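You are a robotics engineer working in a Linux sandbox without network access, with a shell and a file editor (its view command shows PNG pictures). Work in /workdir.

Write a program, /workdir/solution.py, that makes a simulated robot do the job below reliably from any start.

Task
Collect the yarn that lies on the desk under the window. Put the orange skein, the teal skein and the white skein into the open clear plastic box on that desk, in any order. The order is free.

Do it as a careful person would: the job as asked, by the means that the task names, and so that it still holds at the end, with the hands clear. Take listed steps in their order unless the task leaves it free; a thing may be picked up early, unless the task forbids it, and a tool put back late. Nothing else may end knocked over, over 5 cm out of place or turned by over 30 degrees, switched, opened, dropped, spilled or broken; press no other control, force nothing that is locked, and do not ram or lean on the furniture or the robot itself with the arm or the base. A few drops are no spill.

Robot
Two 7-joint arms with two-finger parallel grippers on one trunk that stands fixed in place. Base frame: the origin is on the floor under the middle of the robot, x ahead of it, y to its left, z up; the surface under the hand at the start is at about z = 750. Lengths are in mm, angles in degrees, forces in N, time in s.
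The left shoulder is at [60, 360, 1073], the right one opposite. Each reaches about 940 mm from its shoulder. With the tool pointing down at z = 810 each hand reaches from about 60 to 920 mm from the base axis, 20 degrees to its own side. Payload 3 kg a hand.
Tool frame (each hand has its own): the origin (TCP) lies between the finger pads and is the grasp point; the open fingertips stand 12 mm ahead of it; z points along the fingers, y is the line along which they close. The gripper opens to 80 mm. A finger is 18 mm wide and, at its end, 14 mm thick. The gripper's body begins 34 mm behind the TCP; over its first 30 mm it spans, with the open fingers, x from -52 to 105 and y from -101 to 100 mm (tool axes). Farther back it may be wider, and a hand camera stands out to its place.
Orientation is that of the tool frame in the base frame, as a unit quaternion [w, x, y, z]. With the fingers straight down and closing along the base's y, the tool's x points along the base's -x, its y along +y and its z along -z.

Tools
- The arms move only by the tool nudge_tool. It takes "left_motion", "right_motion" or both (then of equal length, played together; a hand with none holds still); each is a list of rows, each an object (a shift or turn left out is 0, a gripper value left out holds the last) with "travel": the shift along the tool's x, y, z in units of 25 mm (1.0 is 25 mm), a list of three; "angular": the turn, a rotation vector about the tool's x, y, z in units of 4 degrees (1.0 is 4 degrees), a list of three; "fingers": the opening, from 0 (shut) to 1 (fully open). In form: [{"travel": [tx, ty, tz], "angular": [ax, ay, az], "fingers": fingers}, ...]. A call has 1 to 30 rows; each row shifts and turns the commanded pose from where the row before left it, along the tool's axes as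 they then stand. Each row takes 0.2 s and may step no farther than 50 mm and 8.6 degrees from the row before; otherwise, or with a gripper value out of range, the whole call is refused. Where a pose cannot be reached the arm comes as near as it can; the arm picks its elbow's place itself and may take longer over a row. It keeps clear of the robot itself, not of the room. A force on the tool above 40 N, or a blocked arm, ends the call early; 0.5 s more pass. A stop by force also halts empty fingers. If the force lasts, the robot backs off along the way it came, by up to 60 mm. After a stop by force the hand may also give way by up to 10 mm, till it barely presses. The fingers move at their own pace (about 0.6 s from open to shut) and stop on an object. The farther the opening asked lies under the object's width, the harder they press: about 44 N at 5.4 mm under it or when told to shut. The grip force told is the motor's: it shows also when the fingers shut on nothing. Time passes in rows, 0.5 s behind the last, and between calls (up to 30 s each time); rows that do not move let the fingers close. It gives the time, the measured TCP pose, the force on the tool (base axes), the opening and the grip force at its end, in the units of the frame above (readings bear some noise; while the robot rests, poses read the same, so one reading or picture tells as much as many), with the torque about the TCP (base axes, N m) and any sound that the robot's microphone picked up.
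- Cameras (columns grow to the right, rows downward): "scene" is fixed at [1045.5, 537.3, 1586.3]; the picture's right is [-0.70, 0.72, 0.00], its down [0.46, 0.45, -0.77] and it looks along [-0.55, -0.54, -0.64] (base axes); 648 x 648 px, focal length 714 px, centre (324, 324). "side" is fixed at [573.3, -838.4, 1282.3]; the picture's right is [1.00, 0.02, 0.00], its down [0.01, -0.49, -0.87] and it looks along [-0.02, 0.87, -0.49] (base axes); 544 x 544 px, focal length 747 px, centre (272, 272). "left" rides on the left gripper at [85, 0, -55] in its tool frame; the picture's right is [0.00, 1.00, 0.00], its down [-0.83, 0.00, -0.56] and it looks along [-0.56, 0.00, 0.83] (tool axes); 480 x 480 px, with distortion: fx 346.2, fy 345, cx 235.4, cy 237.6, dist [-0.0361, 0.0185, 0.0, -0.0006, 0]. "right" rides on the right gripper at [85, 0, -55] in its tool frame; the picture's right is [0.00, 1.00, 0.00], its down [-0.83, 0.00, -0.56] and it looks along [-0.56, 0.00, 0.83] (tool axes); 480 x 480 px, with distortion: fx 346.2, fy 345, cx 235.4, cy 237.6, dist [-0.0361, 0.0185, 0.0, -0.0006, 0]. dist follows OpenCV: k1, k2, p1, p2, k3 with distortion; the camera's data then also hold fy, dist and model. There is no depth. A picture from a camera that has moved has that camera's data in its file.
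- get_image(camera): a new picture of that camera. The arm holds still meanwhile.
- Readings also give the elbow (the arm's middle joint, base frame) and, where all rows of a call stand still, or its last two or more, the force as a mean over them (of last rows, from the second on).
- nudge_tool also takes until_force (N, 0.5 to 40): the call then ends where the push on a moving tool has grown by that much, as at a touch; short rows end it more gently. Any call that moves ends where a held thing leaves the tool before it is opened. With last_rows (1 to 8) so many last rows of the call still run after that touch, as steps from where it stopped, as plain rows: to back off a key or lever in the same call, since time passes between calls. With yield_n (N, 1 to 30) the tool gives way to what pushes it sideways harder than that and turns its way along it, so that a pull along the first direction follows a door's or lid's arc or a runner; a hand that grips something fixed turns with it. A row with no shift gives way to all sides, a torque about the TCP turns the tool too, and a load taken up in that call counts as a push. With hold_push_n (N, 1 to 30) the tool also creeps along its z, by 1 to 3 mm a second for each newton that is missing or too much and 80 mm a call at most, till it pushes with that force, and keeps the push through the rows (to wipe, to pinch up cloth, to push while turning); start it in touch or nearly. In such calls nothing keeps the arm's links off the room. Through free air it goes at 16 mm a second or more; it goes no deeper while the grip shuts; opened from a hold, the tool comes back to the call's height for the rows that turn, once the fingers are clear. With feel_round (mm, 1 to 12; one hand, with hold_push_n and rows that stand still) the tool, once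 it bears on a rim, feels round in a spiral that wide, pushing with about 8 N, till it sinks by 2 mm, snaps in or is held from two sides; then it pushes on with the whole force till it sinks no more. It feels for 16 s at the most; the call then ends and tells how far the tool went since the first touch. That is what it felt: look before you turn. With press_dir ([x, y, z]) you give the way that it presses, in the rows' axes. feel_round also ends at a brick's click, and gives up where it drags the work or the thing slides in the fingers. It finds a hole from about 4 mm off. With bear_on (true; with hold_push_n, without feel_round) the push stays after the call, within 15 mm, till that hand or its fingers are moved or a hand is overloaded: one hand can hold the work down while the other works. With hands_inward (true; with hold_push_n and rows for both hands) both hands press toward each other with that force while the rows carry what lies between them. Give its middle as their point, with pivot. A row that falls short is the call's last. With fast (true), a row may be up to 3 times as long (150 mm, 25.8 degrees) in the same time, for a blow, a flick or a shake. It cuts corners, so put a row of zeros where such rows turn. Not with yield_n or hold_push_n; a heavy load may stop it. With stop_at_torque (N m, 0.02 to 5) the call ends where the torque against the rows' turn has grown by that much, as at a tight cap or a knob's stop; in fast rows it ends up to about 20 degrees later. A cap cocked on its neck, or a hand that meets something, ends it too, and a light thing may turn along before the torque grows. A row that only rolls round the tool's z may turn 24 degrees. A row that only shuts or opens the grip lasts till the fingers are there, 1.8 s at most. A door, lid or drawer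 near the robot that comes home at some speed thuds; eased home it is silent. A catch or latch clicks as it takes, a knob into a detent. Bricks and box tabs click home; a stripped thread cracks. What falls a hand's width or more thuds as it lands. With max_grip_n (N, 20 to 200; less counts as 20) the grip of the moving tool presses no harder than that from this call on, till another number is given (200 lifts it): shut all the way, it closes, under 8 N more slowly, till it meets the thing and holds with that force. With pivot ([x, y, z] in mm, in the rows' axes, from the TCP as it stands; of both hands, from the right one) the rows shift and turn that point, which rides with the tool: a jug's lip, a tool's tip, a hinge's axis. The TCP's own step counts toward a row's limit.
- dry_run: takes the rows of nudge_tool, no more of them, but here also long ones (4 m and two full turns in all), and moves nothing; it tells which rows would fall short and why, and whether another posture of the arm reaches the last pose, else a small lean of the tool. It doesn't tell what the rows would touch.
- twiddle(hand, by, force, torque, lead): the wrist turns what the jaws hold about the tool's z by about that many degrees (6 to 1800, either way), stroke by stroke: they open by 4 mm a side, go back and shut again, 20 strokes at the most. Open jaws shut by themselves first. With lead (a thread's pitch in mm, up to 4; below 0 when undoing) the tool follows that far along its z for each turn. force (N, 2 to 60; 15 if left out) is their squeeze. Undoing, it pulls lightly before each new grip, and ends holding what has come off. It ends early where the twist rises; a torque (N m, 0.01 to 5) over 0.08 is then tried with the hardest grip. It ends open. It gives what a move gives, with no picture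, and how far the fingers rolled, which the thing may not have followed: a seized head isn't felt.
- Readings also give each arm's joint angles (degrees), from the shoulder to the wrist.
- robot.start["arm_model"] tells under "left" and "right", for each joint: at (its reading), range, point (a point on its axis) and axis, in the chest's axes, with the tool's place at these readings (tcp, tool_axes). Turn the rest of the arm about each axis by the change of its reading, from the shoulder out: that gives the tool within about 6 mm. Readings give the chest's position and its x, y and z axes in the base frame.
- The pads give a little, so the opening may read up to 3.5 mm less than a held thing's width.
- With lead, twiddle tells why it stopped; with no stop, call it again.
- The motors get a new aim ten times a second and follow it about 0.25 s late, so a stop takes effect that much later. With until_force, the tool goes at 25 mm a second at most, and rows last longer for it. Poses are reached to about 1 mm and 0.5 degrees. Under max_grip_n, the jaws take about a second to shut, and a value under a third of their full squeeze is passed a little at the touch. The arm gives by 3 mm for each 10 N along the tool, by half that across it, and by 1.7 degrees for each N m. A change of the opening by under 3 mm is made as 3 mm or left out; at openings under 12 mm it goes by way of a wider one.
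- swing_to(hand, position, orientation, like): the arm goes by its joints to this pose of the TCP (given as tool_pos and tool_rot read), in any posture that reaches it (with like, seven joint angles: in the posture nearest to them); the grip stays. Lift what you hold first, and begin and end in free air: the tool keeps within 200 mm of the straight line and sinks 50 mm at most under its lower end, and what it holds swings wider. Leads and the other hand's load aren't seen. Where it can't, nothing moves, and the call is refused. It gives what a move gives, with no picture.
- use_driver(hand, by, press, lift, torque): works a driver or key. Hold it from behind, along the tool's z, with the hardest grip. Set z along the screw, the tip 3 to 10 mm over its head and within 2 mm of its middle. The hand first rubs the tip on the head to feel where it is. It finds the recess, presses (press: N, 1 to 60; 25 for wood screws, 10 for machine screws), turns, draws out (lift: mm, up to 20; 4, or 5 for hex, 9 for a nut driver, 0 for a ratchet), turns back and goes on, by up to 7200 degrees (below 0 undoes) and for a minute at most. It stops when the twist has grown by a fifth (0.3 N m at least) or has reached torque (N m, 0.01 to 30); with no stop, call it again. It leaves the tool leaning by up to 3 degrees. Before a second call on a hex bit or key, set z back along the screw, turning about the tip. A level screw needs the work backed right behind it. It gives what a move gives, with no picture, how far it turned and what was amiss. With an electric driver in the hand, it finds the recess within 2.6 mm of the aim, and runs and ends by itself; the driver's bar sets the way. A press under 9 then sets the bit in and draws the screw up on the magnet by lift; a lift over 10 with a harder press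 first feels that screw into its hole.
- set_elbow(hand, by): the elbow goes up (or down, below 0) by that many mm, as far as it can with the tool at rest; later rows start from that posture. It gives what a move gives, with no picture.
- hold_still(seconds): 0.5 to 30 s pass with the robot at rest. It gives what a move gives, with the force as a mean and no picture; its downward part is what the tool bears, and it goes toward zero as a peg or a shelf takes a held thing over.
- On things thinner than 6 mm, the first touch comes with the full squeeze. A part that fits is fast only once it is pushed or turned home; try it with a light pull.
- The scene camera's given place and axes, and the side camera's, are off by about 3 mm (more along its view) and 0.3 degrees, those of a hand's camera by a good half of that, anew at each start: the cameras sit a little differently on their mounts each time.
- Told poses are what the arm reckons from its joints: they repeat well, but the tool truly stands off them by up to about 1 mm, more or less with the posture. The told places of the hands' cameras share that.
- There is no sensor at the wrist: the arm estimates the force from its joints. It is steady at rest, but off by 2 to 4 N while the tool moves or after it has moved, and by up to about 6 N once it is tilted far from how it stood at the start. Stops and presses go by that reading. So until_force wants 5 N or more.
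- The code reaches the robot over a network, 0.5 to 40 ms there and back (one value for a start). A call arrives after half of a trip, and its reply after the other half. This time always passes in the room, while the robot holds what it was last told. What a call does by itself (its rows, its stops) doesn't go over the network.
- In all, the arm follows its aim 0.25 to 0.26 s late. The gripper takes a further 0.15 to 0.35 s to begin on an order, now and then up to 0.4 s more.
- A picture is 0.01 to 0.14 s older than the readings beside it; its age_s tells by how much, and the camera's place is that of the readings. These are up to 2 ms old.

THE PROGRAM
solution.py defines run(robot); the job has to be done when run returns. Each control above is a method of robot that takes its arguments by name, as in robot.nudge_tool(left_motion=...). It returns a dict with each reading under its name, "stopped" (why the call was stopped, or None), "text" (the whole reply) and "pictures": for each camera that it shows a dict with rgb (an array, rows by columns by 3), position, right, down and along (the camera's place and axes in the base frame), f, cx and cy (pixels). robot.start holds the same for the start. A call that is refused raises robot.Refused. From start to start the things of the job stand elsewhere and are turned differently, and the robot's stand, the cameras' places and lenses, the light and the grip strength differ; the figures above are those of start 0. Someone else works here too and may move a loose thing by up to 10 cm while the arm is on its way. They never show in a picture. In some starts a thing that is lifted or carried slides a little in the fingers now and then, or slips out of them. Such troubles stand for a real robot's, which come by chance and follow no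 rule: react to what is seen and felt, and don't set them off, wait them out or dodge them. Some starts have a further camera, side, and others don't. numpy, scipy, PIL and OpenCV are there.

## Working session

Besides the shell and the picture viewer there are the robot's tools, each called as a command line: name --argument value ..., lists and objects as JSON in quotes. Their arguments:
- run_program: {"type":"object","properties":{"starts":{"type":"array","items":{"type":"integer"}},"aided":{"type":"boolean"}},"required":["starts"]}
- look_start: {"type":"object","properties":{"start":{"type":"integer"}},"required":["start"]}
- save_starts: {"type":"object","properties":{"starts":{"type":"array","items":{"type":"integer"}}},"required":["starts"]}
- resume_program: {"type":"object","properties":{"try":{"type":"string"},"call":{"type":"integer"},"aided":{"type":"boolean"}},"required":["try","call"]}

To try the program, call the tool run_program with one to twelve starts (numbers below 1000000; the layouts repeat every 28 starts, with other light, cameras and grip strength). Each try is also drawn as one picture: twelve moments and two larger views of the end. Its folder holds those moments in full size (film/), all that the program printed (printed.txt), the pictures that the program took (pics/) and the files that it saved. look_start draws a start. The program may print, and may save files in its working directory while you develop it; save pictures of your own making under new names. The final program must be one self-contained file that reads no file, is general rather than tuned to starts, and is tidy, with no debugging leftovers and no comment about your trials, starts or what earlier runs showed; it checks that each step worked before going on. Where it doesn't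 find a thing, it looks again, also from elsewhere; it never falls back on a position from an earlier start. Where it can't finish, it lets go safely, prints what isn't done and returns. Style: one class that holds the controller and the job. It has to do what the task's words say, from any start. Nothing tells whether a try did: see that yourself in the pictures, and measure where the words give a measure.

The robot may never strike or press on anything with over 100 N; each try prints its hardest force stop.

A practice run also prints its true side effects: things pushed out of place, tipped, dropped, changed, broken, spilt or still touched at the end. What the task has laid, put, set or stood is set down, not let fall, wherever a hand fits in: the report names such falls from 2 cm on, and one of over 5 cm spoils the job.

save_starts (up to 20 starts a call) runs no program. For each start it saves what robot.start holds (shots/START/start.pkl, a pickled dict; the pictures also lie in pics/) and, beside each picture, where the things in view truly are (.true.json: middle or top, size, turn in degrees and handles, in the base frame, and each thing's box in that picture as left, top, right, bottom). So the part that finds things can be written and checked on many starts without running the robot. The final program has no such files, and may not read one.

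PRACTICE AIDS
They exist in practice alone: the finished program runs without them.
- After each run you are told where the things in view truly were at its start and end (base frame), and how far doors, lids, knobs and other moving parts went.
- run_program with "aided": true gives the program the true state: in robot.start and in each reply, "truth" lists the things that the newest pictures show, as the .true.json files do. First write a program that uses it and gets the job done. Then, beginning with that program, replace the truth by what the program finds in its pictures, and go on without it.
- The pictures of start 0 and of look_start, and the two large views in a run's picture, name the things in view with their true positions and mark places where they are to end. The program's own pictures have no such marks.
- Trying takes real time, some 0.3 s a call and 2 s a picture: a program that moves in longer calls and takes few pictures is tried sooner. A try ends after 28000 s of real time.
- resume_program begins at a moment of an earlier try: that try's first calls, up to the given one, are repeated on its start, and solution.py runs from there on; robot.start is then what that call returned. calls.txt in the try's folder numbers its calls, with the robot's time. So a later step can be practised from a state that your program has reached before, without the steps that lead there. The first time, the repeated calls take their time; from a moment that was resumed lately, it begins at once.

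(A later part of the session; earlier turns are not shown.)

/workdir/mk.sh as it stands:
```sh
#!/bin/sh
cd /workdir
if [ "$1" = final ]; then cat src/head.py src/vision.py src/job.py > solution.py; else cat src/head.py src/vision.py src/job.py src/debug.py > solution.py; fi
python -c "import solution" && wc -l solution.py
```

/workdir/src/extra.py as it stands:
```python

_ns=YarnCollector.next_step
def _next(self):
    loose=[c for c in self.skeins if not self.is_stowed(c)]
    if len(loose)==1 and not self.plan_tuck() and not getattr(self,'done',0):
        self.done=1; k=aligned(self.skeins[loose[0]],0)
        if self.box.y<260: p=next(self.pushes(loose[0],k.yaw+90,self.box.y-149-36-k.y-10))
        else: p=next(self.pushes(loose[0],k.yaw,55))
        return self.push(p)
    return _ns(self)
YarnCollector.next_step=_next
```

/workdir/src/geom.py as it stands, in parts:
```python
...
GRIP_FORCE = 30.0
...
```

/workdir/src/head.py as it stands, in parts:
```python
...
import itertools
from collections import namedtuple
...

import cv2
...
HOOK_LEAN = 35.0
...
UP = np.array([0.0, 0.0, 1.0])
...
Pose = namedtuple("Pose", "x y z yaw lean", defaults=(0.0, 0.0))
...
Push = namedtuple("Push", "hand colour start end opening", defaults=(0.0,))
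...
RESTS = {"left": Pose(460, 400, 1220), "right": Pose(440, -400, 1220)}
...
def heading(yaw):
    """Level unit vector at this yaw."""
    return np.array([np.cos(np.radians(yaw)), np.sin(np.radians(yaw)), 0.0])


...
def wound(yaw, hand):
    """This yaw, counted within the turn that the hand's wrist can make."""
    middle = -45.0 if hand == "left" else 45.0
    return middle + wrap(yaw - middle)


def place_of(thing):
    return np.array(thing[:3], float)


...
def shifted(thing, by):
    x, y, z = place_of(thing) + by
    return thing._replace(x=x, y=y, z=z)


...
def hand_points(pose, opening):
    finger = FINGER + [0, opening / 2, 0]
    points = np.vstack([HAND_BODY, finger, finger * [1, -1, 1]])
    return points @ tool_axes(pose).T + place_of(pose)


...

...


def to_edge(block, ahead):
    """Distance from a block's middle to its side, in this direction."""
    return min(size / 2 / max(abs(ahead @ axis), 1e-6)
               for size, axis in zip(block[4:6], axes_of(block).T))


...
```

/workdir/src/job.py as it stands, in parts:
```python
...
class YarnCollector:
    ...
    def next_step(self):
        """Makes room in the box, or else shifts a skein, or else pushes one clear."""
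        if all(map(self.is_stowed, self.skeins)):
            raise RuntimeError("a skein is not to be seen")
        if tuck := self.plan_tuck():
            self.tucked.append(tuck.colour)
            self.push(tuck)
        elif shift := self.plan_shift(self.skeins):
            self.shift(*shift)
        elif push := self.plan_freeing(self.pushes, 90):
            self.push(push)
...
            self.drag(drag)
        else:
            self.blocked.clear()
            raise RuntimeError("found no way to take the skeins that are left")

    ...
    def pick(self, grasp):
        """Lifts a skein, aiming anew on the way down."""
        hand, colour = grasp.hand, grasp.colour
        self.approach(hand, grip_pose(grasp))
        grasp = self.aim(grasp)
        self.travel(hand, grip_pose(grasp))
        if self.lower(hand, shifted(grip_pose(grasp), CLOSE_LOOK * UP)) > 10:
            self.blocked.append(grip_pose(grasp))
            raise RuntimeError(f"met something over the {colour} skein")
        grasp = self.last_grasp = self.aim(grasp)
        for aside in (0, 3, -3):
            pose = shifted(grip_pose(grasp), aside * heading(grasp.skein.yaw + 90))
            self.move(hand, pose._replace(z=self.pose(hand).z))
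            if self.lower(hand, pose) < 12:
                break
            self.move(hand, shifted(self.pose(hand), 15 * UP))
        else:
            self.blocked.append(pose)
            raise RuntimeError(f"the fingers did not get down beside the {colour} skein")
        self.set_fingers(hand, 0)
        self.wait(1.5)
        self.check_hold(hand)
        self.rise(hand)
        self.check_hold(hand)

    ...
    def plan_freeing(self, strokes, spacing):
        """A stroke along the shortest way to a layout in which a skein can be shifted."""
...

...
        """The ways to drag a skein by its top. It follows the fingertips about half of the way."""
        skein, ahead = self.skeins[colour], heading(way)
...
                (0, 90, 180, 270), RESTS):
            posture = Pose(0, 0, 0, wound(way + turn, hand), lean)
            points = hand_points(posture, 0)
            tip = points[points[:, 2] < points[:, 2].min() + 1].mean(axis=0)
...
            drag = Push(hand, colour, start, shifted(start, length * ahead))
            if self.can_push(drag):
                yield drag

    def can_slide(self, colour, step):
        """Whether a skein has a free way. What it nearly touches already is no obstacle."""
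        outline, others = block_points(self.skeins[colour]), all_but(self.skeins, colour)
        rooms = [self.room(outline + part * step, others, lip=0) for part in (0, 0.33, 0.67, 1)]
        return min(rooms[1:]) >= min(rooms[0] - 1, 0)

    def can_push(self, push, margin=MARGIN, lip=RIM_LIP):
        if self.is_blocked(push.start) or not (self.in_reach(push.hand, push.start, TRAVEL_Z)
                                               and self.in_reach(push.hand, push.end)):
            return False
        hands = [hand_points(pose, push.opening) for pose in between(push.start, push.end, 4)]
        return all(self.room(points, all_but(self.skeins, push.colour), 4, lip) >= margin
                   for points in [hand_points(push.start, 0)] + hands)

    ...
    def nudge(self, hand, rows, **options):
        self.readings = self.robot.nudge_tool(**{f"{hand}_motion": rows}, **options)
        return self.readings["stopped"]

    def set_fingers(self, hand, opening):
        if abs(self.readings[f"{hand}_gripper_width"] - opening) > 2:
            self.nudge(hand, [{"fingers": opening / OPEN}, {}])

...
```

```bash
cd /workdir && python - <<'E'
j=open('src/job.py').read()
a=j.index("    def drags(self, colour"); b=j.index("    def can_slide(")
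j=j[:a]+'''    def drags(self, colour, way, distance, by_ends=False):
        """The ways to drag a skein by its top. It follows the fingertips about half of the way."""
        skein, ahead = self.skeins[colour], heading(way)
        for part, share, lean, turn, hand in itertools.product(
                ends_of(skein) if by_ends else [skein], (1, 0.5, 0, -0.5), (0, HOOK_LEAN),
                (0, 90, 180, 270), RESTS):
            posture = Pose(0, 0, 0, wound(way + turn, hand), lean)
            points = hand_points(posture, 0)
            tip = points[points[:, 2] < points[:, 2].min() + 1].mean(axis=0)
            span = to_edge(part, ahead) - 12
            start = shifted(posture, place_of(part) + part.height / 2 * UP - share * span * ahead - tip)
            length = min(1.5 * (1 + share) * span, 2 * distance, 100)
            drag = Push(hand, colour, start, shifted(start, length * ahead))
            if self.can_push(drag):
                yield drag

'''+j[b:]
j=j.replace('''        elif drag := self.plan_freeing(self.drags, 30):
''','''        elif drag := (self.plan_freeing(self.drags, 30)
                      or self.plan_freeing(partial(self.drags, by_ends=True), 30)):
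''')
j=j.replace('''        self.nudge(hand, [{"fingers": 0}], max_grip_n=GRIP_FORCE)
''','''        self.set_fingers(hand, 0)
''')
open('src/job.py','w').write(j)
h=open('src/head.py').read()
h=h.replace("from collections import namedtuple\n","from collections import namedtuple\nfrom functools import partial\n").replace("GRIP_FORCE = 45.0\n","")
h=h.replace('''def to_edge(''','''def ends_of(block):
    """The square parts at the two ends of a block."""
    along = (block.length - block.width) / 2 * heading(block.yaw)
    return [shifted(block, side * along)._replace(length=block.width) for side in (1, -1)]


def to_edge(''')
open('src/head.py','w').write(h)
E
./mk.sh && cat src/extra.py >> solution.py
```

```text
1062 solution.py
```

run_program --starts '[46]' --aided true

```text
start 46: the program ran to its end; ended at 712 s after 331 calls; force stops 0; side effects: none; picture: runs/023_start46/film.png
truly, at the start (base frame, mm): yarn skein middle [669.0, -287.0, 787.0], turned 5.0 degrees; yarn box middle [670.0, 240.0, 830.0], turned 0.0 degrees; yarn skein middle [680.0, -20.0, 787.0], turned 0.0 degrees; yarn skein middle [630.0, -148.0, 787.0], turned 159.0 degrees; webcam shutter middle [913.0, 27.0, 1173.0], slid to 0.0 (shut 0.0, open 22.0); sale computer middle [964.0, 16.0, 967.0], turned -103.0 degrees; calculator plus key middle [841.0, 218.0, 764.0], slid to -0.0 (shut 0.0, open 2.0); calculator equals key middle [850.0, 242.0, 764.0], slid to -0.0 (shut 0.0, open 2.0); calculator minus key middle [863.0, 210.0, 764.0], slid to -0.0 (shut 0.0, open 2.0); calculator zero key middle [859.0, 265.0, 764.0], slid to -0.0 (shut 0.0, open 2.0); calculator three key middle [872.0, 234.0, 764.0], slid to -0.0 (shut 0.0, open 2.0); calculator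 clear key middle [867.0, 289.0, 764.0], slid to -0.0 (shut 0.0, open 2.0); calculator times key middle [885.0, 202.0, 764.0], slid to -0.0 (shut 0.0, open 2.0); calculator two key middle [880.0, 257.0, 764.0], slid to -0.0 (shut 0.0, open 2.0); calculator six key middle [893.0, 226.0, 764.0], slid to -0.0 (shut 0.0, open 2.0); calculator one key middle [889.0, 281.0, 764.0], slid to -0.0 (shut 0.0, open 2.0)
truly, at the end (base frame, mm): yarn skein middle [686.0, 137.0, 791.0], turned 0.0 degrees; yarn box middle [670.0, 240.0, 830.0], turned 0.0 degrees; yarn skein middle [690.0, 241.0, 791.0], turned 0.0 degrees; yarn skein middle [689.0, 347.0, 791.0], turned -1.0 degrees
truly, parts that move: webcam shutter slides from 0 (shut) to 22 (open) mm: 0 at the start, 0 to 0 on the way, 0 at the end; calculator plus key slides from 0 (shut) to 2 (open) mm: -0 at the start, -0 to -0 on the way, -0 at the end; calculator equals key slides from 0 (shut) to 2 (open) mm: -0 at the start, -0 to -0 on the way, -0 at the end; calculator minus key slides from 0 (shut) to 2 (open) mm: -0 at the start, -0 to -0 on the way, -0 at the end; calculator zero key slides from 0 (shut) to 2 (open) mm: -0 at the start, -0 to -0 on the way, -0 at the end; calculator three key slides from 0 (shut) to 2 (open) mm: -0 at the start, -0 to -0 on the way, -0 at the end; calculator clear key slides from 0 (shut) to 2 (open) mm: -0 at the start, -0 to -0 on the way, -0 at the end; calculator times key slides from 0 (shut) to 2 (open) mm: -0 at the start, -0 to -0 on the way, -0 at the end
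Setback: the teal skein is not where it was
All yarn is in the box.
```

```bash
cd /workdir && python lg.py runs/023_*
```

```text
== runs/023_start46

Lt p0 l0: <lowe [699,-132,788] y159 t0> <lowe [725,-127,787] y158 t0>
Lt p-15 l14: LEFT@[741,-134,802] [set_ z802 dz-14 r17 t0 w40/39]
Lt p0 l0: [set_ z794 dz-6 r2 t0 w38/40]
push tuck <push [689,345,791] y0 t0>
Rw p0 l0: [set_ z794 dz-6 r0 t0 w39/33]
Lw p0 l0: [set_ z796 dz-8 r3 t0 w39/39]
push tuck <push [686,137,791] y0 t0>
push <push [681,47,787] y0 t0>
drag ((left,orange,(683.0,57.5,840.0,-89.8,35.0),(683.1,3.5,840.0,-89.8,35.0),0.0))
drag ((left,orange,(683.5,50.5,840.0,-90.0,35.0),(683.5,-3.5,840.0,-90.0,35.0),0.0))
push <push [682,-39,787] y0 t1>
Lo p0 l0: [set_ z794 dz-6 r4 t0 w40/40]
```

```bash
cd /workdir && cat mk.sh && wc -l src/*.py && cat src/head.py
```

```text
#!/bin/sh
cd /workdir
if [ "$1" = final ]; then cat src/head.py src/vision.py src/job.py > solution.py; else cat src/head.py src/vision.py src/job.py src/debug.py > solution.py; fi
python -c "import solution" && wc -l solution.py
   65 src/debug.py
   25 src/exp.py
   11 src/extra.py
  122 src/geom.py
  241 src/head.py
  483 src/job.py
  273 src/vision.py
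   19 src/vtruth.py
 1239 total
"""Puts the orange, teal and white skeins into the clear box, guided by the hand cameras.

The left hand reaches the box; the right hand passes it what lies too far away. A skein with no
room for the hand beside it is first pushed clear. The desk is looked at anew after every step.
"""
import itertools
from collections import namedtuple
from functools import partial

import cv2
import numpy as np
from scipy import ndimage
from scipy.spatial.transform import Rotation

# Lengths are in mm, angles in degrees, forces in N; places are in the base frame.
DESK_Z = 750.0
SKEIN_SIZE = (160.0, 72.0, 75.0)
BOX_SIZE = (248.0, 298.0, 160.0)
BOX_WALL = 4.0
RIM_LIP = 8.0               # by which the rim stands out from the walls
RIM_Z = DESK_Z + BOX_SIZE[2]
SCREEN_WIDTH = 516.0
SCREEN_Z = (830.0, 1190.0)
BINDERS_TOP = 820.0
COLOURS = ("orange", "teal", "white")

# What the cameras see of them: a ribbed spindle in a paper band, and a pale line along the rim.
SKEIN_PROFILE = ((0, 26, 40, 50, 60, 70, 78, 86), (42, 42, 39.5, 36.5, 31, 23, 15, 5))
SKEIN_SQUASH = np.array([1.0, 1.0, 0.95])
BAND_HALF = 25.0
RIB_TWIST = 1.0             # degrees round the axis for each mm along it
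RIM_LINE = (5.6, -3.0)      # outward from the walls and upward from the rim
FINGER_DEPTH = 100.0        # from a hand camera to the pads
SKEIN_MERIT = 0.36          # the least merit that counts as found
BOX_MERIT = 0.5

OPEN = 80.0
GRIP_DEPTH = 31.0           # of the TCP under the top of a skein
TOUCH_FORCE = 7.0
PUSH_FORCE = 18.0
DRAG_FORCE = 6.0            # with which the fingertips bear on a skein to drag it
HOOK_LEAN = 35.0
TRAVEL_Z = 1000.0           # of the TCP, for an empty hand
CARRY_Z = 1065.0            # even a skein that has slid and hangs askew clears the rim
CLOSE_LOOK = 85.0           # height of the last look over the pose of the grip
WRIST_REACH = 710.0         # from the shoulder, with the elbow still bent
MARGIN = 6.0                # the least room that is planned between the hand and a thing
UP = np.array([0.0, 0.0, 1.0])

# An upright block: its middle, the heading of its length, its size.
Block = namedtuple("Block", "x y z yaw length width height")
# A pose of the TCP: yaw 0 has the camera toward the robot; lean tips the hand away from it.
Pose = namedtuple("Pose", "x y z yaw lean", defaults=(0.0, 0.0))
# The hand takes the skein's yaw, with the TCP `past` its middle as seen from the camera.
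Grasp = namedtuple("Grasp", "hand colour skein past lean")
# The fingers go down shut at `start`, spread to `opening` and push on to `end`.
Push = namedtuple("Push", "hand colour start end opening", defaults=(0.0,))
# A picture, smoothed; how pale it is; its structure tensor, sharp and averaged; its scale.
View = namedtuple("View", "picture rgb pale edges grain pixels_per_mm")

# Where the hands wait, and where they look from: always, for the box, for a missing skein.
RESTS = {"left": Pose(460, 400, 1220), "right": Pose(440, -400, 1220)}
DESK_POSTS = (("right", Pose(470, -270, 1220)), ("left", Pose(480, 90, 1220)))
BOX_POSTS = (Pose(480, 310, 1240), Pose(480, 460, 1240), Pose(480, 150, 1240), Pose(600, 350, 1250))
SPARE_POSTS = (("left", Pose(600, 20, 1130)), ("right", Pose(600, -200, 1130)),
               ("left", Pose(660, 380, 1200, -90)), ("right", Pose(520, -480, 1200)),
               ("left", Pose(520, 520, 1200)), ("right", Pose(660, -260, 1200, 90)))


# ---------------------------------------------------------------------------- geometry

def heading(yaw):
    """Level unit vector at this yaw."""
    return np.array([np.cos(np.radians(yaw)), np.sin(np.radians(yaw)), 0.0])


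def wrap(angle, period=360.0):
    return (angle + period / 2) % period - period / 2


def wound(yaw, hand):
    """This yaw, counted within the turn that the hand's wrist can make."""
    middle = -45.0 if hand == "left" else 45.0
    return middle + wrap(yaw - middle)


def place_of(thing):
    return np.array(thing[:3], float)


def apart(one, other):
    """Level distance between two things."""
    return np.hypot(one.x - other.x, one.y - other.y)


def shifted(thing, by):
    x, y, z = place_of(thing) + by
    return thing._replace(x=x, y=y, z=z)


def aligned(block, yaw):
    """The same block, with its yaw named as near to this one as it can be."""
    return block._replace(yaw=yaw + wrap(block.yaw - yaw, 180))


def top_of(block):
    return block.z + block.height / 2


def axes_of(thing):
    """Columns: along, across and up."""
    return np.column_stack([heading(thing.yaw), heading(thing.yaw + 90), UP])


def local(points, thing):
    return (points - place_of(thing)) @ axes_of(thing)


def tool_axes(pose):
    turn = Rotation.from_euler("ZY", [pose.yaw, pose.lean], degrees=True)
    return turn.as_matrix() @ np.diag([-1.0, 1.0, -1.0])


def wrist_of(pose):
    return place_of(pose) - 210 * tool_axes(pose)[:, 2]


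def between(start, end, count):
    """So many even steps from one pose to another."""
    return [Pose(*values) for values in np.linspace(start, end, count + 1)[1:]]


def surface(*spans, spacing=9.0):
    """Points on the faces of a cuboid given by its three (low, high) spans."""
    ticks = [np.linspace(a, b, int(np.ceil(abs(b - a) / spacing)) + 1) for a, b in spans]
    points = np.stack(np.meshgrid(*ticks), -1).reshape(-1, 3)
    return points[np.isclose(points[:, :, None], np.array(spans)).any(axis=(1, 2))]


HAND_BODY = np.vstack([
    surface((-30, 30), (-101, 101), (-108, -36)),
    surface((-52, -30), (-17, 17), (-83, -45)),                 # block on the back
    surface((30, 80), (-6, 6), (-100, -72)),                    # camera stalk
    surface((76, 109), (-14, 14), (-86, -51)),                  # camera
    surface((-45, 45), (-93, 45), (-155, -110), spacing=20),    # flange
    surface((-52, 52), (-52, 52), (-270, -155), spacing=30),    # wrist
])
FINGER = np.vstack([surface((-9, 9), (0, 16), (-10, 12), spacing=4),
                    surface((-10, 10), (0, 24), (-36, -14), spacing=5)])


def hand_points(pose, opening):
    finger = FINGER + [0, opening / 2, 0]
    points = np.vstack([HAND_BODY, finger, finger * [1, -1, 1]])
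    return points @ tool_axes(pose).T + place_of(pose)


def block_points(block):
    """Outline of a block, just over its foot."""
    half = np.array(block[4:6]) / 2
    ring = surface((-half[0], half[0]), (-half[1], half[1]), (0, 0))
    ring = ring[np.isclose(np.abs(ring[:, :2]), half).any(axis=1)]
    return ring @ axes_of(block).T + place_of(block) - (block.height / 2 - 12) * UP


def clearance(points, blocks):
    """Least distance from the points to the blocks, taken as solid down to the desk."""
    least = np.inf
    for block in blocks:
        out = local(points, block)
        out[:, :2] = np.abs(out[:, :2])
        out -= np.array(block[4:]) / 2
        distance = np.linalg.norm(np.maximum(out, 0), axis=1) + np.minimum(out.max(axis=1), 0)
        least = min(least, distance.min())
    return least


def walls_of(box, lip):
    """The four walls, taken to be as thick all the way down as with this lip on the rim."""
    box = box._replace(length=box.length + 2 * lip, width=box.width + 2 * lip)
    along, across, thick = heading(box.yaw), heading(box.yaw + 90), BOX_WALL + lip
    return [wall for side in (-0.5, 0.5) for wall in (
        shifted(box, side * (box.length - thick) * along)._replace(length=thick),
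        shifted(box, side * (box.width - thick) * across)._replace(width=thick))]


def lies_in(skein, box):
    along, across, _ = np.abs(local(place_of(skein), box))
    return along < box.length / 2 and across < box.width / 2 and skein.z < RIM_Z - 20


def all_but(skeins, colour):
    return [skein for other, skein in skeins.items() if other != colour]


def is_direct(grasp):
    """Whether a skein that is held so can go straight into the box."""
    return grasp.hand == "left" and grasp.lean == 0


def grip_pose(grasp):
    skein = grasp.skein
    x, y, _ = place_of(skein) + grasp.past * heading(skein.yaw)
    return Pose(x, y, top_of(skein) - GRIP_DEPTH + abs(grasp.lean) / 2, skein.yaw, grasp.lean)


def post_over(box):
    """From here the left camera sees into the box with little glare."""
    return Pose(box.x - 70, box.y, RIM_Z + 250)


def ends_of(block):
    """The square parts at the two ends of a block."""
    along = (block.length - block.width) / 2 * heading(block.yaw)
    return [shifted(block, side * along)._replace(length=block.width) for side in (1, -1)]


def to_edge(block, ahead):
    """Distance from a block's middle to its side, in this direction."""
    return min(size / 2 / max(abs(ahead @ axis), 1e-6)
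               for size, axis in zip(block[4:6], axes_of(block).T))


def stroke(hand, colour, skein, step, posture, aside, opening=0.0):
    """The push that shifts a skein by this step.

    `posture` gives the hand's height and turn, `aside` its offset from the skein's middle.
    """
    distance = np.linalg.norm(step)
    ahead = step / distance
    posture = posture._replace(yaw=wound(posture.yaw, hand))
    face = (place_of(skein) * [1, 1, 0] - to_edge(skein, ahead) * ahead
            + aside * np.cross(UP, ahead))
    poses = []
    for width, progress in ((0.0, -3.0 if posture.lean else -7.0), (opening, distance)):
        points = hand_points(posture, width)
        lead = (points[points[:, 2] <= top_of(skein) + 1] @ ahead).max()
        poses.append(shifted(posture, face + (progress - lead) * ahead))
    return Push(hand, colour, *poses, opening)
```

```bash
cd /workdir && cat src/vision.py
```

```text
# ---------------------------------------------------------------------------- seeing

def project(picture, points):
    """Pixels (column, row) of points in a picture."""
    axes = np.column_stack([picture["right"], picture["down"], picture["along"]])
    x, y, depth = np.moveaxis((points - picture["position"]) @ axes, -1, 0)
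    x, y = np.array([x, y]) / np.where(depth > 10, depth, np.nan)
    k1, k2, p1, p2, k3 = picture.get("dist", np.zeros(5))
    r2 = x * x + y * y
    gain = 1 + r2 * (k1 + r2 * (k2 + r2 * k3))
    x, y = (x * gain + 2 * p1 * x * y + p2 * (r2 + 2 * x * x),
            y * gain + 2 * p2 * x * y + p1 * (r2 + 2 * y * y))
    fx, fy = picture["f"], picture.get("fy", picture["f"])
    return np.stack([fx * x + picture["cx"], fy * y + picture["cy"]], -1)


def sample(image, pixels):
    """Values of an image at these pixels; nan outside of it."""
    if image.ndim == 3:
        return np.array([sample(image[..., k], pixels) for k in range(image.shape[2])])
    where = np.moveaxis(np.nan_to_num(pixels[..., ::-1], nan=-9.0), -1, 0)
    return ndimage.map_coordinates(image, where, order=1, cval=np.nan)


def seen_mean(values, least=0.5):
    """Mean over the last axis of what is in view; it fades where under this share is."""
    count = np.isfinite(values).sum(axis=-1)
    return np.nansum(values, axis=-1) / np.maximum(count, least * values.shape[-1])


def level_grid(z, spacing):
    """Points at this height over all of the desk, by x and y."""
    return np.stack(np.meshgrid(np.arange(380.0, 1000.0, spacing), np.arange(-760.0, 760.0, spacing),
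                                [z], indexing="ij"), -1)[:, :, 0]


def climb(score, start, step, reach=2):
    """The best of a small grid of (x, y, z, yaw) around a start; a step of 0 fixes a value."""
    ticks = [size * np.arange(-reach, reach + 1) if size else [0] for size in step]
    trials = np.add(start, list(itertools.product(*ticks)))
    return trials[np.argmax(score(trials))]


def blurred(image, sigma):
    return cv2.GaussianBlur(image, (0, 0), sigma)


def camera_offset(picture):
    """How far a hand camera truly sits toward its right, told by the open fingers' symmetry."""
    down, right = np.tanh(np.array(np.gradient(blurred(picture["rgb"].mean(axis=2), 1.0))) / 8)
    outward, row = np.meshgrid(np.arange(120, 205), np.arange(335, 425))

    def symmetry(shift):
        pixels = np.array([np.dstack([picture["cx"] + shift + side * outward, row])
                           for side in (1, -1)])
        match = sample(down, pixels).prod(axis=0) - sample(right, pixels).prod(axis=0)
        return (match ** 2).sum()

    return -max(np.arange(-20, 20, 0.25), key=symmetry) * FINGER_DEPTH / picture["f"]


def view_of(picture):
    """A picture with the maps that skeins are found in."""
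    rgb = blurred(picture["rgb"].astype(np.float32), 1.0)
    low, high = rgb.min(axis=2), rgb.max(axis=2) + 1
    pale = np.clip((low / high - 0.55) / 0.2, 0, 1) * np.clip((low - 70) / 50, 0, 1)
    down, right = np.gradient(cv2.cvtColor(rgb / 255, cv2.COLOR_RGB2Lab), axis=(0, 1))
    edges = np.dstack([(a * b).sum(axis=2) for a, b in ((right, right), (right, down), (down, down))])
    pixels_per_mm = 0.87 * picture["f"] / (picture["position"][2] - DESK_Z - 40)
    return View(picture, rgb, pale, edges, blurred(edges, 3.5 * pixels_per_mm), pixels_per_mm)


def on_edge(edges, pixels, onward, faint):
    """From 0 to 1: do edges run along these short lines? Those under `faint` count little."""
    xx, xy, yy = sample(edges, pixels)
    u, v = np.moveaxis(onward - pixels, -1, 0)
    across = ((xx - yy) * (v * v - u * u) - 4 * xy * u * v) / (u * u + v * v + 1e-9)
    return np.clip(across / (xx + yy + faint), 0, 1)


def skein_pixels(view, poses, along, around=None, side=1):
    """Pixels of points on skeins with poses (x, y, z, yaw); nan where they face away.

    A point lies `along` the axis and `around` it from the side that faces the camera; with no
    `around` it lies on the outline, on the given side.
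    """
    poses = poses[:, None]
    yaw = np.radians(poses[..., 3:])
    axis = np.concatenate([np.cos(yaw), np.sin(yaw), 0 * yaw], axis=-1)
    eye = (view.picture["position"] - poses[..., :3]) / SKEIN_SQUASH
    eye_along = (eye * axis).sum(axis=-1)
    facing = eye - eye_along[..., None] * axis
    distance = np.linalg.norm(facing, axis=-1)
    facing /= distance[..., None]
    radius, ahead, behind = (np.interp(np.abs(along + d), *SKEIN_PROFILE) for d in (0, 4, -4))
    horizon = (radius - (ahead - behind) / 8 * (along - eye_along)) / distance
    if around is None:
        around = side * np.arccos(np.where(np.abs(horizon) < 1, horizon, np.nan))
    else:
        around = np.where(np.cos(np.radians(around)) > horizon, np.radians(around), np.nan)
    out = np.cos(around)[..., None] * facing + np.sin(around)[..., None] * np.cross(axis, facing)
    offset = along[:, None] * axis + radius[:, None] * out
    return project(view.picture, poses[..., :3] + offset * SKEIN_SQUASH)


def patch(along, around):
    return [values.ravel().astype(float) for values in np.meshgrid(along, around)]


BAND = patch((-16, 0, 16), (-45, -15, 15, 45))
BAND_EDGES = patch((-BAND_HALF, BAND_HALF), range(-65, 66, 10))
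ENDS = patch((-58, -48, -37, 37, 48, 58), (-40, -15, 15, 40))
OUTLINE = patch(np.linspace(-78, 78, 27), (-1, 1))


def likeness(view, poses):
    """From 0 to 1: is there a smooth pale band between two ends with twisted ribs?"""
    along, around = ENDS
    ribs = on_edge(view.grain, skein_pixels(view, poses, along, around),
                   skein_pixels(view, poses, along + 1, around + RIB_TWIST), faint=0.15)
    ribs = np.sqrt(seen_mean(ribs[:, along < 0]) * seen_mean(ribs[:, along > 0]))
    return ribs * seen_mean(sample(view.pale, skein_pixels(view, poses, *BAND)))


def sharpness(view, edges, poses, faint):
    """From 0 to 1: do the outlines of a skein and of its band lie on edges in the picture?"""
    along, side = OUTLINE
    outline = on_edge(edges, skein_pixels(view, poses, along, side=side),
                      skein_pixels(view, poses, along + 1, side=side), faint)
    along, around = BAND_EDGES
    band = on_edge(edges, skein_pixels(view, poses, along, around),
                   skein_pixels(view, poses, along, around + 1), faint)
    return seen_mean(np.hstack([outline, band]), least=0.75)


def fit_skein(view, pose):
    """The skein nearest to a rough pose (x, y, z, yaw): its merit, colour and block."""
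    eye, height = view.picture["position"], pose[2]

    def resized(poses):
        """A change of z slides the skein along the line of sight, so only its size changes."""
        level = np.column_stack([poses[:, :2], np.full(len(poses), height)])
        share = (poses[:, 2:3] - eye[2]) / (height - eye[2])
        return np.column_stack([eye + share * (level - eye), poses[:, 3]])

    for step, rise, reach in ((4.0, 0, 3), (2.0, 3.0, 2), (1.0, 2.0, 1), (0.5, 1.0, 1), (0.3, 0, 2)):
        edges = blurred(view.edges, 0.5 * step * view.pixels_per_mm)
        pose = climb(lambda poses: sharpness(view, edges, resized(poses), faint=30),
                     pose, (step, step, rise, step), reach)
    best = resized(pose[None])
    band, ends = (1 + seen_mean(sample(view.rgb, skein_pixels(view, best, *part))[:, 0], least=0.1)
                  for part in (BAND, ENDS))
    red, green, _ = ends / band
    colour = "teal" if red < 0.85 * green else "orange" if red > 1.12 * green else "white"
    merit = np.sqrt(likeness(view, best)[0]) * sharpness(view, edges, best, faint=2)[0]
    return merit, colour, Block(pose[0], pose[1], height, pose[3], *SKEIN_SIZE)


def skeins_in(picture, box):
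    """What looks like a skein in a picture, on the desk, in the box or on another skein."""
    view = view_of(picture)
    for z in DESK_Z + SKEIN_SIZE[2] * np.array([0.5, 1.5]):
        places = level_grid(z, 8.0).reshape(-1, 3)
        if box:
            inside = (np.abs(local(places, box)[:, :2]) < np.array(box[4:6]) / 2).all(axis=1)
            places[inside, 2] += BOX_WALL
        poses = np.column_stack([places, np.zeros(len(places))])
        front = skein_pixels(view, poses, np.zeros(1), np.zeros(1))
        poses = poses[sample(view.pale, front)[:, 0] > 0.5]
        poses = np.vstack([poses + [0, 0, 0, yaw] for yaw in range(0, 180, 15)])
        scores = likeness(view, poses)
        poses, scores = poses[scores > 0.2], scores[scores > 0.2]
        scores = np.sqrt(scores) * sharpness(view, view.grain, poses, faint=3)
        for _ in range(6):
            if not scores.any():
                break
            best = poses[scores.argmax()]
            yield fit_skein(view, best)
            scores[np.linalg.norm(poses[:, :2] - best[:2], axis=1) < 35] = 0


def best_skeins(found):
    """The likeliest skein of each colour, no two in one place; a pile is the less likely."""
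    skeins = {}
    for merit, colour, skein in sorted(found, key=lambda find: find[2].z / 700 - find[0]):
        if merit >= SKEIN_MERIT and colour not in skeins and all(
                np.linalg.norm(place_of(skein) - place_of(other)) > 55 for other in skeins.values()):
            skeins[colour] = skein
    return skeins


def laid_out(poses, along, across):
    """Points of a level pattern, for each of the poses (x, y, z, yaw)."""
    x, y, z, yaw = poses.T[..., None]
    cos, sin = np.cos(np.radians(yaw)), np.sin(np.radians(yaw))
    return np.stack([x + cos * along - sin * across, y + sin * along + cos * across,
                     z + 0 * along], -1)


def rim_points(poses, out):
    """Points round the rims of boxes, so far outside the rim's pale line."""
    run, one = np.linspace(-0.85, 0.85, 20), np.ones(20)
    square = np.hstack([[run, one], [run, -one], [one, run], [-one, run]])
    return laid_out(poses, *square * (np.array(BOX_SIZE[:2])[:, None] / 2 + RIM_LINE[0] + out))


def box_in(picture):
    """The box whose rim shows best as a thin pale line: its merit and block."""
    blue = np.sqrt(blurred(picture["rgb"][..., 2].astype(np.float32), 0.8))

    def crest(poses):
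        inner, middle, outer = (sample(blue, project(picture, rim_points(poses, out)))
                                for out in (-7, 0, 7))
        return seen_mean(np.tanh(middle - inner) + np.tanh(middle - outer), least=0.8) / 2

    spacing, half = 3.0, 72
    grid = level_grid(RIM_Z + RIM_LINE[1], spacing)
    plan = np.nan_to_num(sample(blue, project(picture, grid)), nan=0).astype(np.float32)
    lines = blurred(np.tanh(cv2.morphologyEx(plan, cv2.MORPH_TOPHAT, np.ones((5, 5))) / 1.5), 1.0)
    guesses = []
    for yaw in range(0, 180, 2):
        cells = np.rint(rim_points(np.array([[0, 0, 0, yaw]]), 0)[0, :, :2] / spacing).astype(int)
        rim = np.zeros((2 * half + 1,) * 2, np.float32)
        rim[tuple(cells.T + half)] = 1
        scores = cv2.filter2D(lines, -1, rim, borderType=cv2.BORDER_CONSTANT)
        guesses.append((scores.max(), *grid.reshape(-1, 3)[scores.argmax()], yaw))
    fits = []
    for _, *pose in sorted(guesses, reverse=True)[:8]:
        for step in (2.0, 0.7, 0.3):
            pose = climb(crest, pose, (step, step, 0, step / 3))
        x, y, _, yaw = pose
        fits.append((crest(pose[None])[0], Block(x, y, RIM_Z - BOX_SIZE[2] / 2, yaw, *BOX_SIZE)))
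    return max(fits)


def screen_in(pictures):
    """The room that the computer's screen takes, found by its dark lower edge; or None."""
    darks = [np.clip((85 - blurred(picture["rgb"].max(axis=2).astype(np.float32), 1.5)) / 35, 0, 1)
             for picture in pictures]
    half = SCREEN_WIDTH / 2
    run, ends = np.linspace(-half + 8, half - 8, 16), np.array([-1, 1, -1, 1])
    inside = np.r_[run, ends * (half - 8)], np.r_[np.full(16, -8), -8, -8, -16, -16]
    outside = np.r_[run, ends * (half + 16)], np.r_[np.full(16, 8), -8, -8, 0, 0]

    def edge(poses):
        return seen_mean(np.hstack([sample(dark, project(picture, laid_out(poses, *inside)))
                                    - sample(dark, project(picture, laid_out(poses, *outside)))
                                    for picture, dark in zip(pictures, darks)]))

    pose = climb(edge, (920, 80, SCREEN_Z[0], 90), (9, 20, 0, 2.5), reach=12)
    for step in (4.0, 1.5):
        pose = climb(edge, pose, (step, 2 * step, 0, step / 4))
    if edge(pose[None])[0] < 0.25:
        return None
    screen = Block(*pose[:2], np.mean(SCREEN_Z), pose[3], SCREEN_WIDTH + 30, 100, np.ptp(SCREEN_Z))
    return shifted(screen, -35 * heading(screen.yaw + 90))


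def binders_in(picture):
    """The stack of binders, found by its purple cover; or None."""
    grid = level_grid(BINDERS_TOP - 15, 3.0)
    red, green, blue = sample(picture["rgb"].astype(np.float32), project(picture, grid))
    purple = ((blue > 1.4 * green + 15) & (blue > 0.95 * red)).astype(np.uint8)
    patches, _ = ndimage.label(cv2.morphologyEx(purple, cv2.MORPH_CLOSE, np.ones((9, 9))))
    sizes = np.bincount(patches.ravel())[1:]
    if not np.any(sizes > 200):
        return None
    cover = grid[patches == 1 + sizes.argmax()][:, :2].astype(np.float32)
    middle, (length, width), yaw = cv2.minAreaRect(cover)
    return Block(*middle, (DESK_Z + BINDERS_TOP) / 2, yaw, length + 8, width + 8,
                 BINDERS_TOP - DESK_Z)
```

```bash
cd /workdir && sed -n 1,330p src/job.py
```

```text
# ---------------------------------------------------------------------------- the job

class YarnCollector:
    """Drives the arms and does the job. A step that goes amiss raises RuntimeError."""

    MAX_STEPS = 60
    PATIENCE = 12               # setbacks in a row

    def __init__(self, robot):
        self.robot = robot
        self.readings = start = robot.start
        self.shoulders = {hand: np.add(start["chest position"], start["arm_model"][hand]["point"][0])
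                          for hand in RESTS}
        self.camera_offsets = {hand: camera_offset(start["pictures"][hand]) for hand in RESTS}
        self.box = None
        self.sightings = []     # other places where the fixed camera has shown the box
        self.skeins = {}        # by colour, as last seen
        self.fixtures = {}      # the screen and the binders
        self.front_x = None     # from here on the desk is known to bear a skein
        self.last_grasp = None
        self.blocked = []       # poses that the hand could not get down to
        self.tucked = []        # colours of the skeins that were pushed along in the box
        self.setbacks = 0

    # ---- the job

    def run(self):
        for _ in range(self.MAX_STEPS):
            try:
                self.free_hands()
                self.survey()
                if all(map(self.is_stowed, COLOURS)):
                    break
                self.next_step()
                self.setbacks = 0
            except (RuntimeError, self.robot.Refused) as trouble:
                print("Setback:", trouble)
                self.setbacks += 1
                if self.setbacks == self.PATIENCE:
                    break
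        try:
            self.free_hands()
            for hand in RESTS:
                self.rest(hand)
        except (RuntimeError, self.robot.Refused) as trouble:
            print("The hands are not clear:", trouble)
        missing = [colour for colour in COLOURS if not self.is_stowed(colour)]
        print("Not seen in the box: " + ", ".join(missing) if missing else "All yarn is in the box.")

    def is_stowed(self, colour):
        return colour in self.skeins and lies_in(self.skeins[colour], self.box)

    def next_step(self):
        """Makes room in the box, or else shifts a skein, or else pushes one clear."""
        if all(map(self.is_stowed, self.skeins)):
            raise RuntimeError("a skein is not to be seen")
        if tuck := self.plan_tuck():
            self.tucked.append(tuck.colour)
            self.push(tuck)
        elif shift := self.plan_shift(self.skeins):
            self.shift(*shift)
        elif push := self.plan_freeing(self.pushes, 90):
            self.push(push)
        elif drag := (self.plan_freeing(self.drags, 30)
                      or self.plan_freeing(partial(self.drags, by_ends=True), 30)):
            self.drag(drag)
        else:
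            self.blocked.clear()
            raise RuntimeError("found no way to take the skeins that are left")

    def shift(self, grasp, spot):
        """Takes a skein to a spot, lowers it till it is borne, and lets go."""
        hand = grasp.hand
        self.pick(grasp)
        goal = grip_pose(grasp._replace(skein=spot))
        self.travel(hand, goal)
        self.check_hold(hand)
        self.check_box()
        self.lower(hand, shifted(goal, -10 * UP))
        if self.pose(hand).z > RIM_Z + 20:
            raise RuntimeError(f"the {grasp.colour} skein met something on the way down")
        self.check_hold(hand)
        self.set_fingers(hand, OPEN)
        self.rise(hand)

    def pick(self, grasp):
        """Lifts a skein, aiming anew on the way down."""
        hand, colour = grasp.hand, grasp.colour
        self.approach(hand, grip_pose(grasp))
        grasp = self.aim(grasp)
        self.travel(hand, grip_pose(grasp))
        if self.lower(hand, shifted(grip_pose(grasp), CLOSE_LOOK * UP)) > 10:
            self.blocked.append(grip_pose(grasp))
            raise RuntimeError(f"met something over the {colour} skein")
        grasp = self.last_grasp = self.aim(grasp)
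        for aside in (0, 3, -3):
            pose = shifted(grip_pose(grasp), aside * heading(grasp.skein.yaw + 90))
            self.move(hand, pose._replace(z=self.pose(hand).z))
            if self.lower(hand, pose) < 12:
                break
            self.move(hand, shifted(self.pose(hand), 15 * UP))
        else:
            self.blocked.append(pose)
            raise RuntimeError(f"the fingers did not get down beside the {colour} skein")
        self.set_fingers(hand, 0)
        self.wait(1.5)
        self.check_hold(hand)
        self.rise(hand)
        self.check_hold(hand)

    def push(self, push):
        hand, start = push.hand, push.start
        self.approach(hand, shifted(start, 0.7 * start.lean * heading(start.yaw)))
        self.set_fingers(hand, 0)
        self.check_box()
        if self.lower(hand, start) > 5:
            self.blocked.append(start)
            raise RuntimeError(f"the fingers did not get down behind the {push.colour} skein")
        self.set_fingers(hand, push.opening)
        if self.move(hand, push.end, PUSH_FORCE):
            self.blocked.append(start)
        back = place_of(start) - place_of(push.end)
        self.move(hand, shifted(self.pose(hand), 5 * back / np.linalg.norm(back)))
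        self.rise(hand)

    def drag(self, drag):
        hand = drag.hand
        self.approach(hand, drag.start)
        self.set_fingers(hand, 0)
        self.check_box()
        if abs(self.lower(hand, shifted(drag.start, -10 * UP)) - 10) > 7:
            raise RuntimeError(f"the fingers did not meet the top of the {drag.colour} skein")
        self.nudge(hand, self.rows_to(hand, drag.end, 4), hold_push_n=DRAG_FORCE,
                   press_dir=(-UP @ self.axes(hand)).tolist())
        self.rise(hand)

    def free_hands(self):
        """Lifts and opens both hands; a skein that is still held goes back where it lay."""
        self.wait(1.0)
        for hand in RESTS:
            if self.holds(hand) and self.last_grasp:
                pose = grip_pose(self.last_grasp)
                self.travel(hand, pose)
                self.lower(hand, shifted(pose, -10 * UP))
                self.set_fingers(hand, OPEN)
            self.rise(hand)
            self.set_fingers(hand, OPEN)

    # ---- looking

    def survey(self):
        """Finds the box and the skeins anew, from further places while a skein is missing."""
        self.skeins = {}
        pictures = [self.look_from(hand, post) for hand, post in DESK_POSTS]
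        for name, fixture in (("screen", screen_in(pictures)), ("binders", binders_in(pictures[0]))):
            if fixture:
                self.fixtures[name] = fixture
        pictures.append(self.locate_box())
        found = [skein for picture in pictures for skein in skeins_in(picture, self.box)]
        for hand, post in SPARE_POSTS:
            if len(best_skeins(found)) == len(COLOURS):
                break
            self.rest("right" if hand == "left" else "left")
            found += skeins_in(self.look_from(hand, post), self.box)
        self.skeins = best_skeins(found)
        if self.front_x is None:
            self.front_x = min([self.box.x - 55] + [skein.x for skein in self.skeins.values()])

    def locate_box(self):
        """Finds the box, and gives a picture of it from above."""
        posts = ([post_over(self.box)] if self.box else []) + list(BOX_POSTS)
        for _ in range(len(posts) + 2):
            if not posts:
                break
            post = posts.pop(0)
            picture = self.look_from("left", post)
            merit, box = box_in(picture)
            if merit >= BOX_MERIT:
                self.box = box
                if apart(post, post_over(box)) < 35:
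                    return picture
                posts.insert(0, post_over(box))
        raise RuntimeError("the box is not to be seen")

    def check_box(self):
        """The fixed camera tells whether the box has been moved since the survey."""
        merit, box = box_in(self.robot.get_image(camera="scene")["pictures"]["scene"])
        if merit >= BOX_MERIT and all(apart(box, known) > 20 for known in [self.box] + self.sightings):
            self.sightings.append(box)
            raise RuntimeError("the box is not where it was")

    def aim(self, grasp):
        """The grasp, moved to where the hand now sees its skein."""
        merit, colour, skein = fit_skein(view_of(self.look(grasp.hand)), grasp.skein[:4])
        if merit < SKEIN_MERIT or colour != grasp.colour or apart(skein, grasp.skein) > 15:
            raise RuntimeError(f"the {grasp.colour} skein is not where it was")
        return grasp._replace(skein=skein)

    def look_from(self, hand, post):
        """After a setback the place differs a little, so that a poor view is not repeated."""
        if self.setbacks:
            post = shifted(post, 20 * heading(137 * self.setbacks))
        self.travel(hand, post)
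        return self.look(hand)

    def look(self, hand):
        self.wait(0.5)
        picture = self.robot.get_image(camera=hand)["pictures"][hand]
        return dict(picture,
                    position=picture["position"] + self.camera_offsets[hand] * picture["right"])

    # ---- planning

    def overreach(self, hand, pose):
        """By how much the arm is too short for this pose."""
        finger = tool_axes(pose)[:, 2]
        arm = wrist_of(pose) - self.shoulders[hand]
        axial = arm @ finger
        return np.hypot(axial, np.linalg.norm(arm - axial * finger) - 88) - WRIST_REACH

    def in_reach(self, hand, pose, top=RIM_Z, spare=0.0):
        """Whether the hand gets to this pose, and straight up from there to the top."""
        x, y, _ = wrist_of(pose) - self.shoulders[hand]
        twist = pose.yaw - np.degrees(np.arctan2(y, x))
        return (-195 < (twist if hand == "left" else -twist) < 105
                and all(self.overreach(hand, pose._replace(z=z)) < -spare for z in (pose.z, top)))

    def is_blocked(self, pose):
        return any(apart(pose, other) < 8 and abs(pose.yaw - other.yaw) < 8
                   and pose.lean == other.lean for other in self.blocked)

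    def room(self, points, skeins, give=0.0, lip=RIM_LIP):
        """Clearance from box, fixtures and these skeins, which may `give` by sliding aside."""
        return min(clearance(points, walls_of(self.box, lip) + list(self.fixtures.values())),
                   clearance(points, skeins) + give)

    def grasps(self, colour, skeins, margin):
        """The ways to take the skein of this colour, each with a score."""
        skein = skeins[colour]
        for lean, hand, turn, past in itertools.product((0, -14, 14), RESTS, (0, 180),
                                                        (0, 20, -15, 40)):
            grasp = Grasp(hand, colour, skein._replace(yaw=wound(skein.yaw + turn, hand)), past, lean)
            pose = grip_pose(grasp)
            camera_meets_skein = lean < 0 and past > 20
            if camera_meets_skein or self.is_blocked(pose) or not self.in_reach(hand, pose):
                continue
            room = self.room(hand_points(pose, OPEN), all_but(skeins, colour), give=10)
            if room >= margin:
                yield (min(room, 18) + 20 * is_direct(grasp) - abs(past) / 6 - abs(lean)
                       - abs(pose.yaw) / 40), grasp

    def plan_shift(self, skeins, margin=MARGIN):
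        """A grasp and a spot for its skein: in the box, or else in reach of the left hand."""
        options = [option for colour, skein in skeins.items() if not lies_in(skein, self.box)
                   for option in self.grasps(colour, skeins, margin)]
        spots = {}
        for _, grasp in sorted(options, reverse=True):
            others = all_but(skeins, grasp.colour)
            if is_direct(grasp):
                return grasp, self.spot_in_box(grasp, others)
            if grasp.colour not in spots:
                spots[grasp.colour] = sorted(self.handover_spots(grasp.skein, others), reverse=True)
            for _, spot in spots[grasp.colour]:
                pose = grip_pose(grasp._replace(skein=spot))
                if (self.in_reach(grasp.hand, pose)
                        and self.room(hand_points(pose, OPEN), others) >= 2 * MARGIN):
                    return grasp, spot
        return None

    def handover_spots(self, skein, others):
        """Free spots on the desk where the left hand could take this skein, each with a score."""
        for back, y, yaw in itertools.product(range(15, 130, 20), range(-220, 201, 10),
                                              range(-90, 91, 30)):
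            spot = Block(self.front_x + back, y, DESK_Z + SKEIN_SIZE[2] / 2, yaw, *SKEIN_SIZE)
            pose = grip_pose(Grasp("left", None, spot, 0, 0))
            if lies_in(spot, self.box) or not self.in_reach("left", pose, spare=8):
                continue
            room = self.room(block_points(spot), others)
            if room >= 2 * MARGIN:
                room = min(room, self.room(hand_points(pose, OPEN), others))
            if room >= 2 * MARGIN:
                yield (min(room, 40) - abs(yaw) / 20 - abs(back - 55) / 15
                       - apart(spot, skein) / 50), spot

    def spot_in_box(self, grasp, others):
        """A spot across the box with room for the hand: on its floor or else on another skein."""
        box = aligned(self.box, -40)
        stowed = [skein for skein in others if lies_in(skein, box)]
        middle = Block(box.x, box.y, DESK_Z + BOX_WALL + SKEIN_SIZE[2] / 2, box.yaw, *SKEIN_SIZE)
        middle = shifted(middle, (14 - 0.65 * grasp.past) * heading(box.yaw))
        spots = [shifted(middle, side * heading(box.yaw + 90)) for side in range(35, -36, -5)]
        spot = max(spots, key=lambda spot: clearance(block_points(spot), stowed))
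        if clearance(block_points(spot), stowed) < MARGIN:
            spot = min(spots, key=lambda spot: min(apart(spot, other) for other in stowed))
            spot = shifted(spot, spot.height * UP)
        return spot

    def plan_tuck(self):
        """A push that takes a stowed skein from the middle of the box to one of its ends."""
        box = aligned(self.box, -40)
        options = []
        for colour, skein in self.skeins.items():
            if not self.is_stowed(colour) or self.tucked.count(colour) >= 2:
                continue
            outline = local(block_points(skein), box)[:, 1]
            for side, turn, aside in itertools.product((1, -1), (0, 180), (0, 7, -7, 15, -15)):
                distance = box.width / 2 - BOX_WALL - 5 - (side * outline).max()
                step = distance * heading(box.yaw + 90 * side)
                posture = Pose(0, 0, top_of(skein) - 27, box.yaw + turn)
                if 25 < distance < 115 and self.can_slide(colour, step):
                    push = stroke("left", colour, skein, step, posture, aside, opening=22)
                    if self.can_push(push):
                        options.append((-distance - abs(aside) - turn / 12, push))
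        return max(options)[1] if options else None

    def plan_freeing(self, strokes, spacing):
        """A stroke along the shortest way to a layout in which a skein can be shifted."""
        loose = [colour for colour in self.skeins if not self.is_stowed(colour)]
        for distance, colour, turn in itertools.product(range(30, 131, 20), loose,
                                                        range(0, 360, spacing)):
            skein = self.skeins[colour]
            step = distance * heading(skein.yaw + turn)
            moved = shifted(skein, step)
            if moved.x < min(skein.x, self.front_x) - 5 or not self.can_slide(colour, step):
                continue
            push = next(strokes(colour, skein.yaw + turn, distance), None)
            if push and self.plan_shift({**self.skeins, colour: moved}, 2 * MARGIN):
                return push
        return None
```

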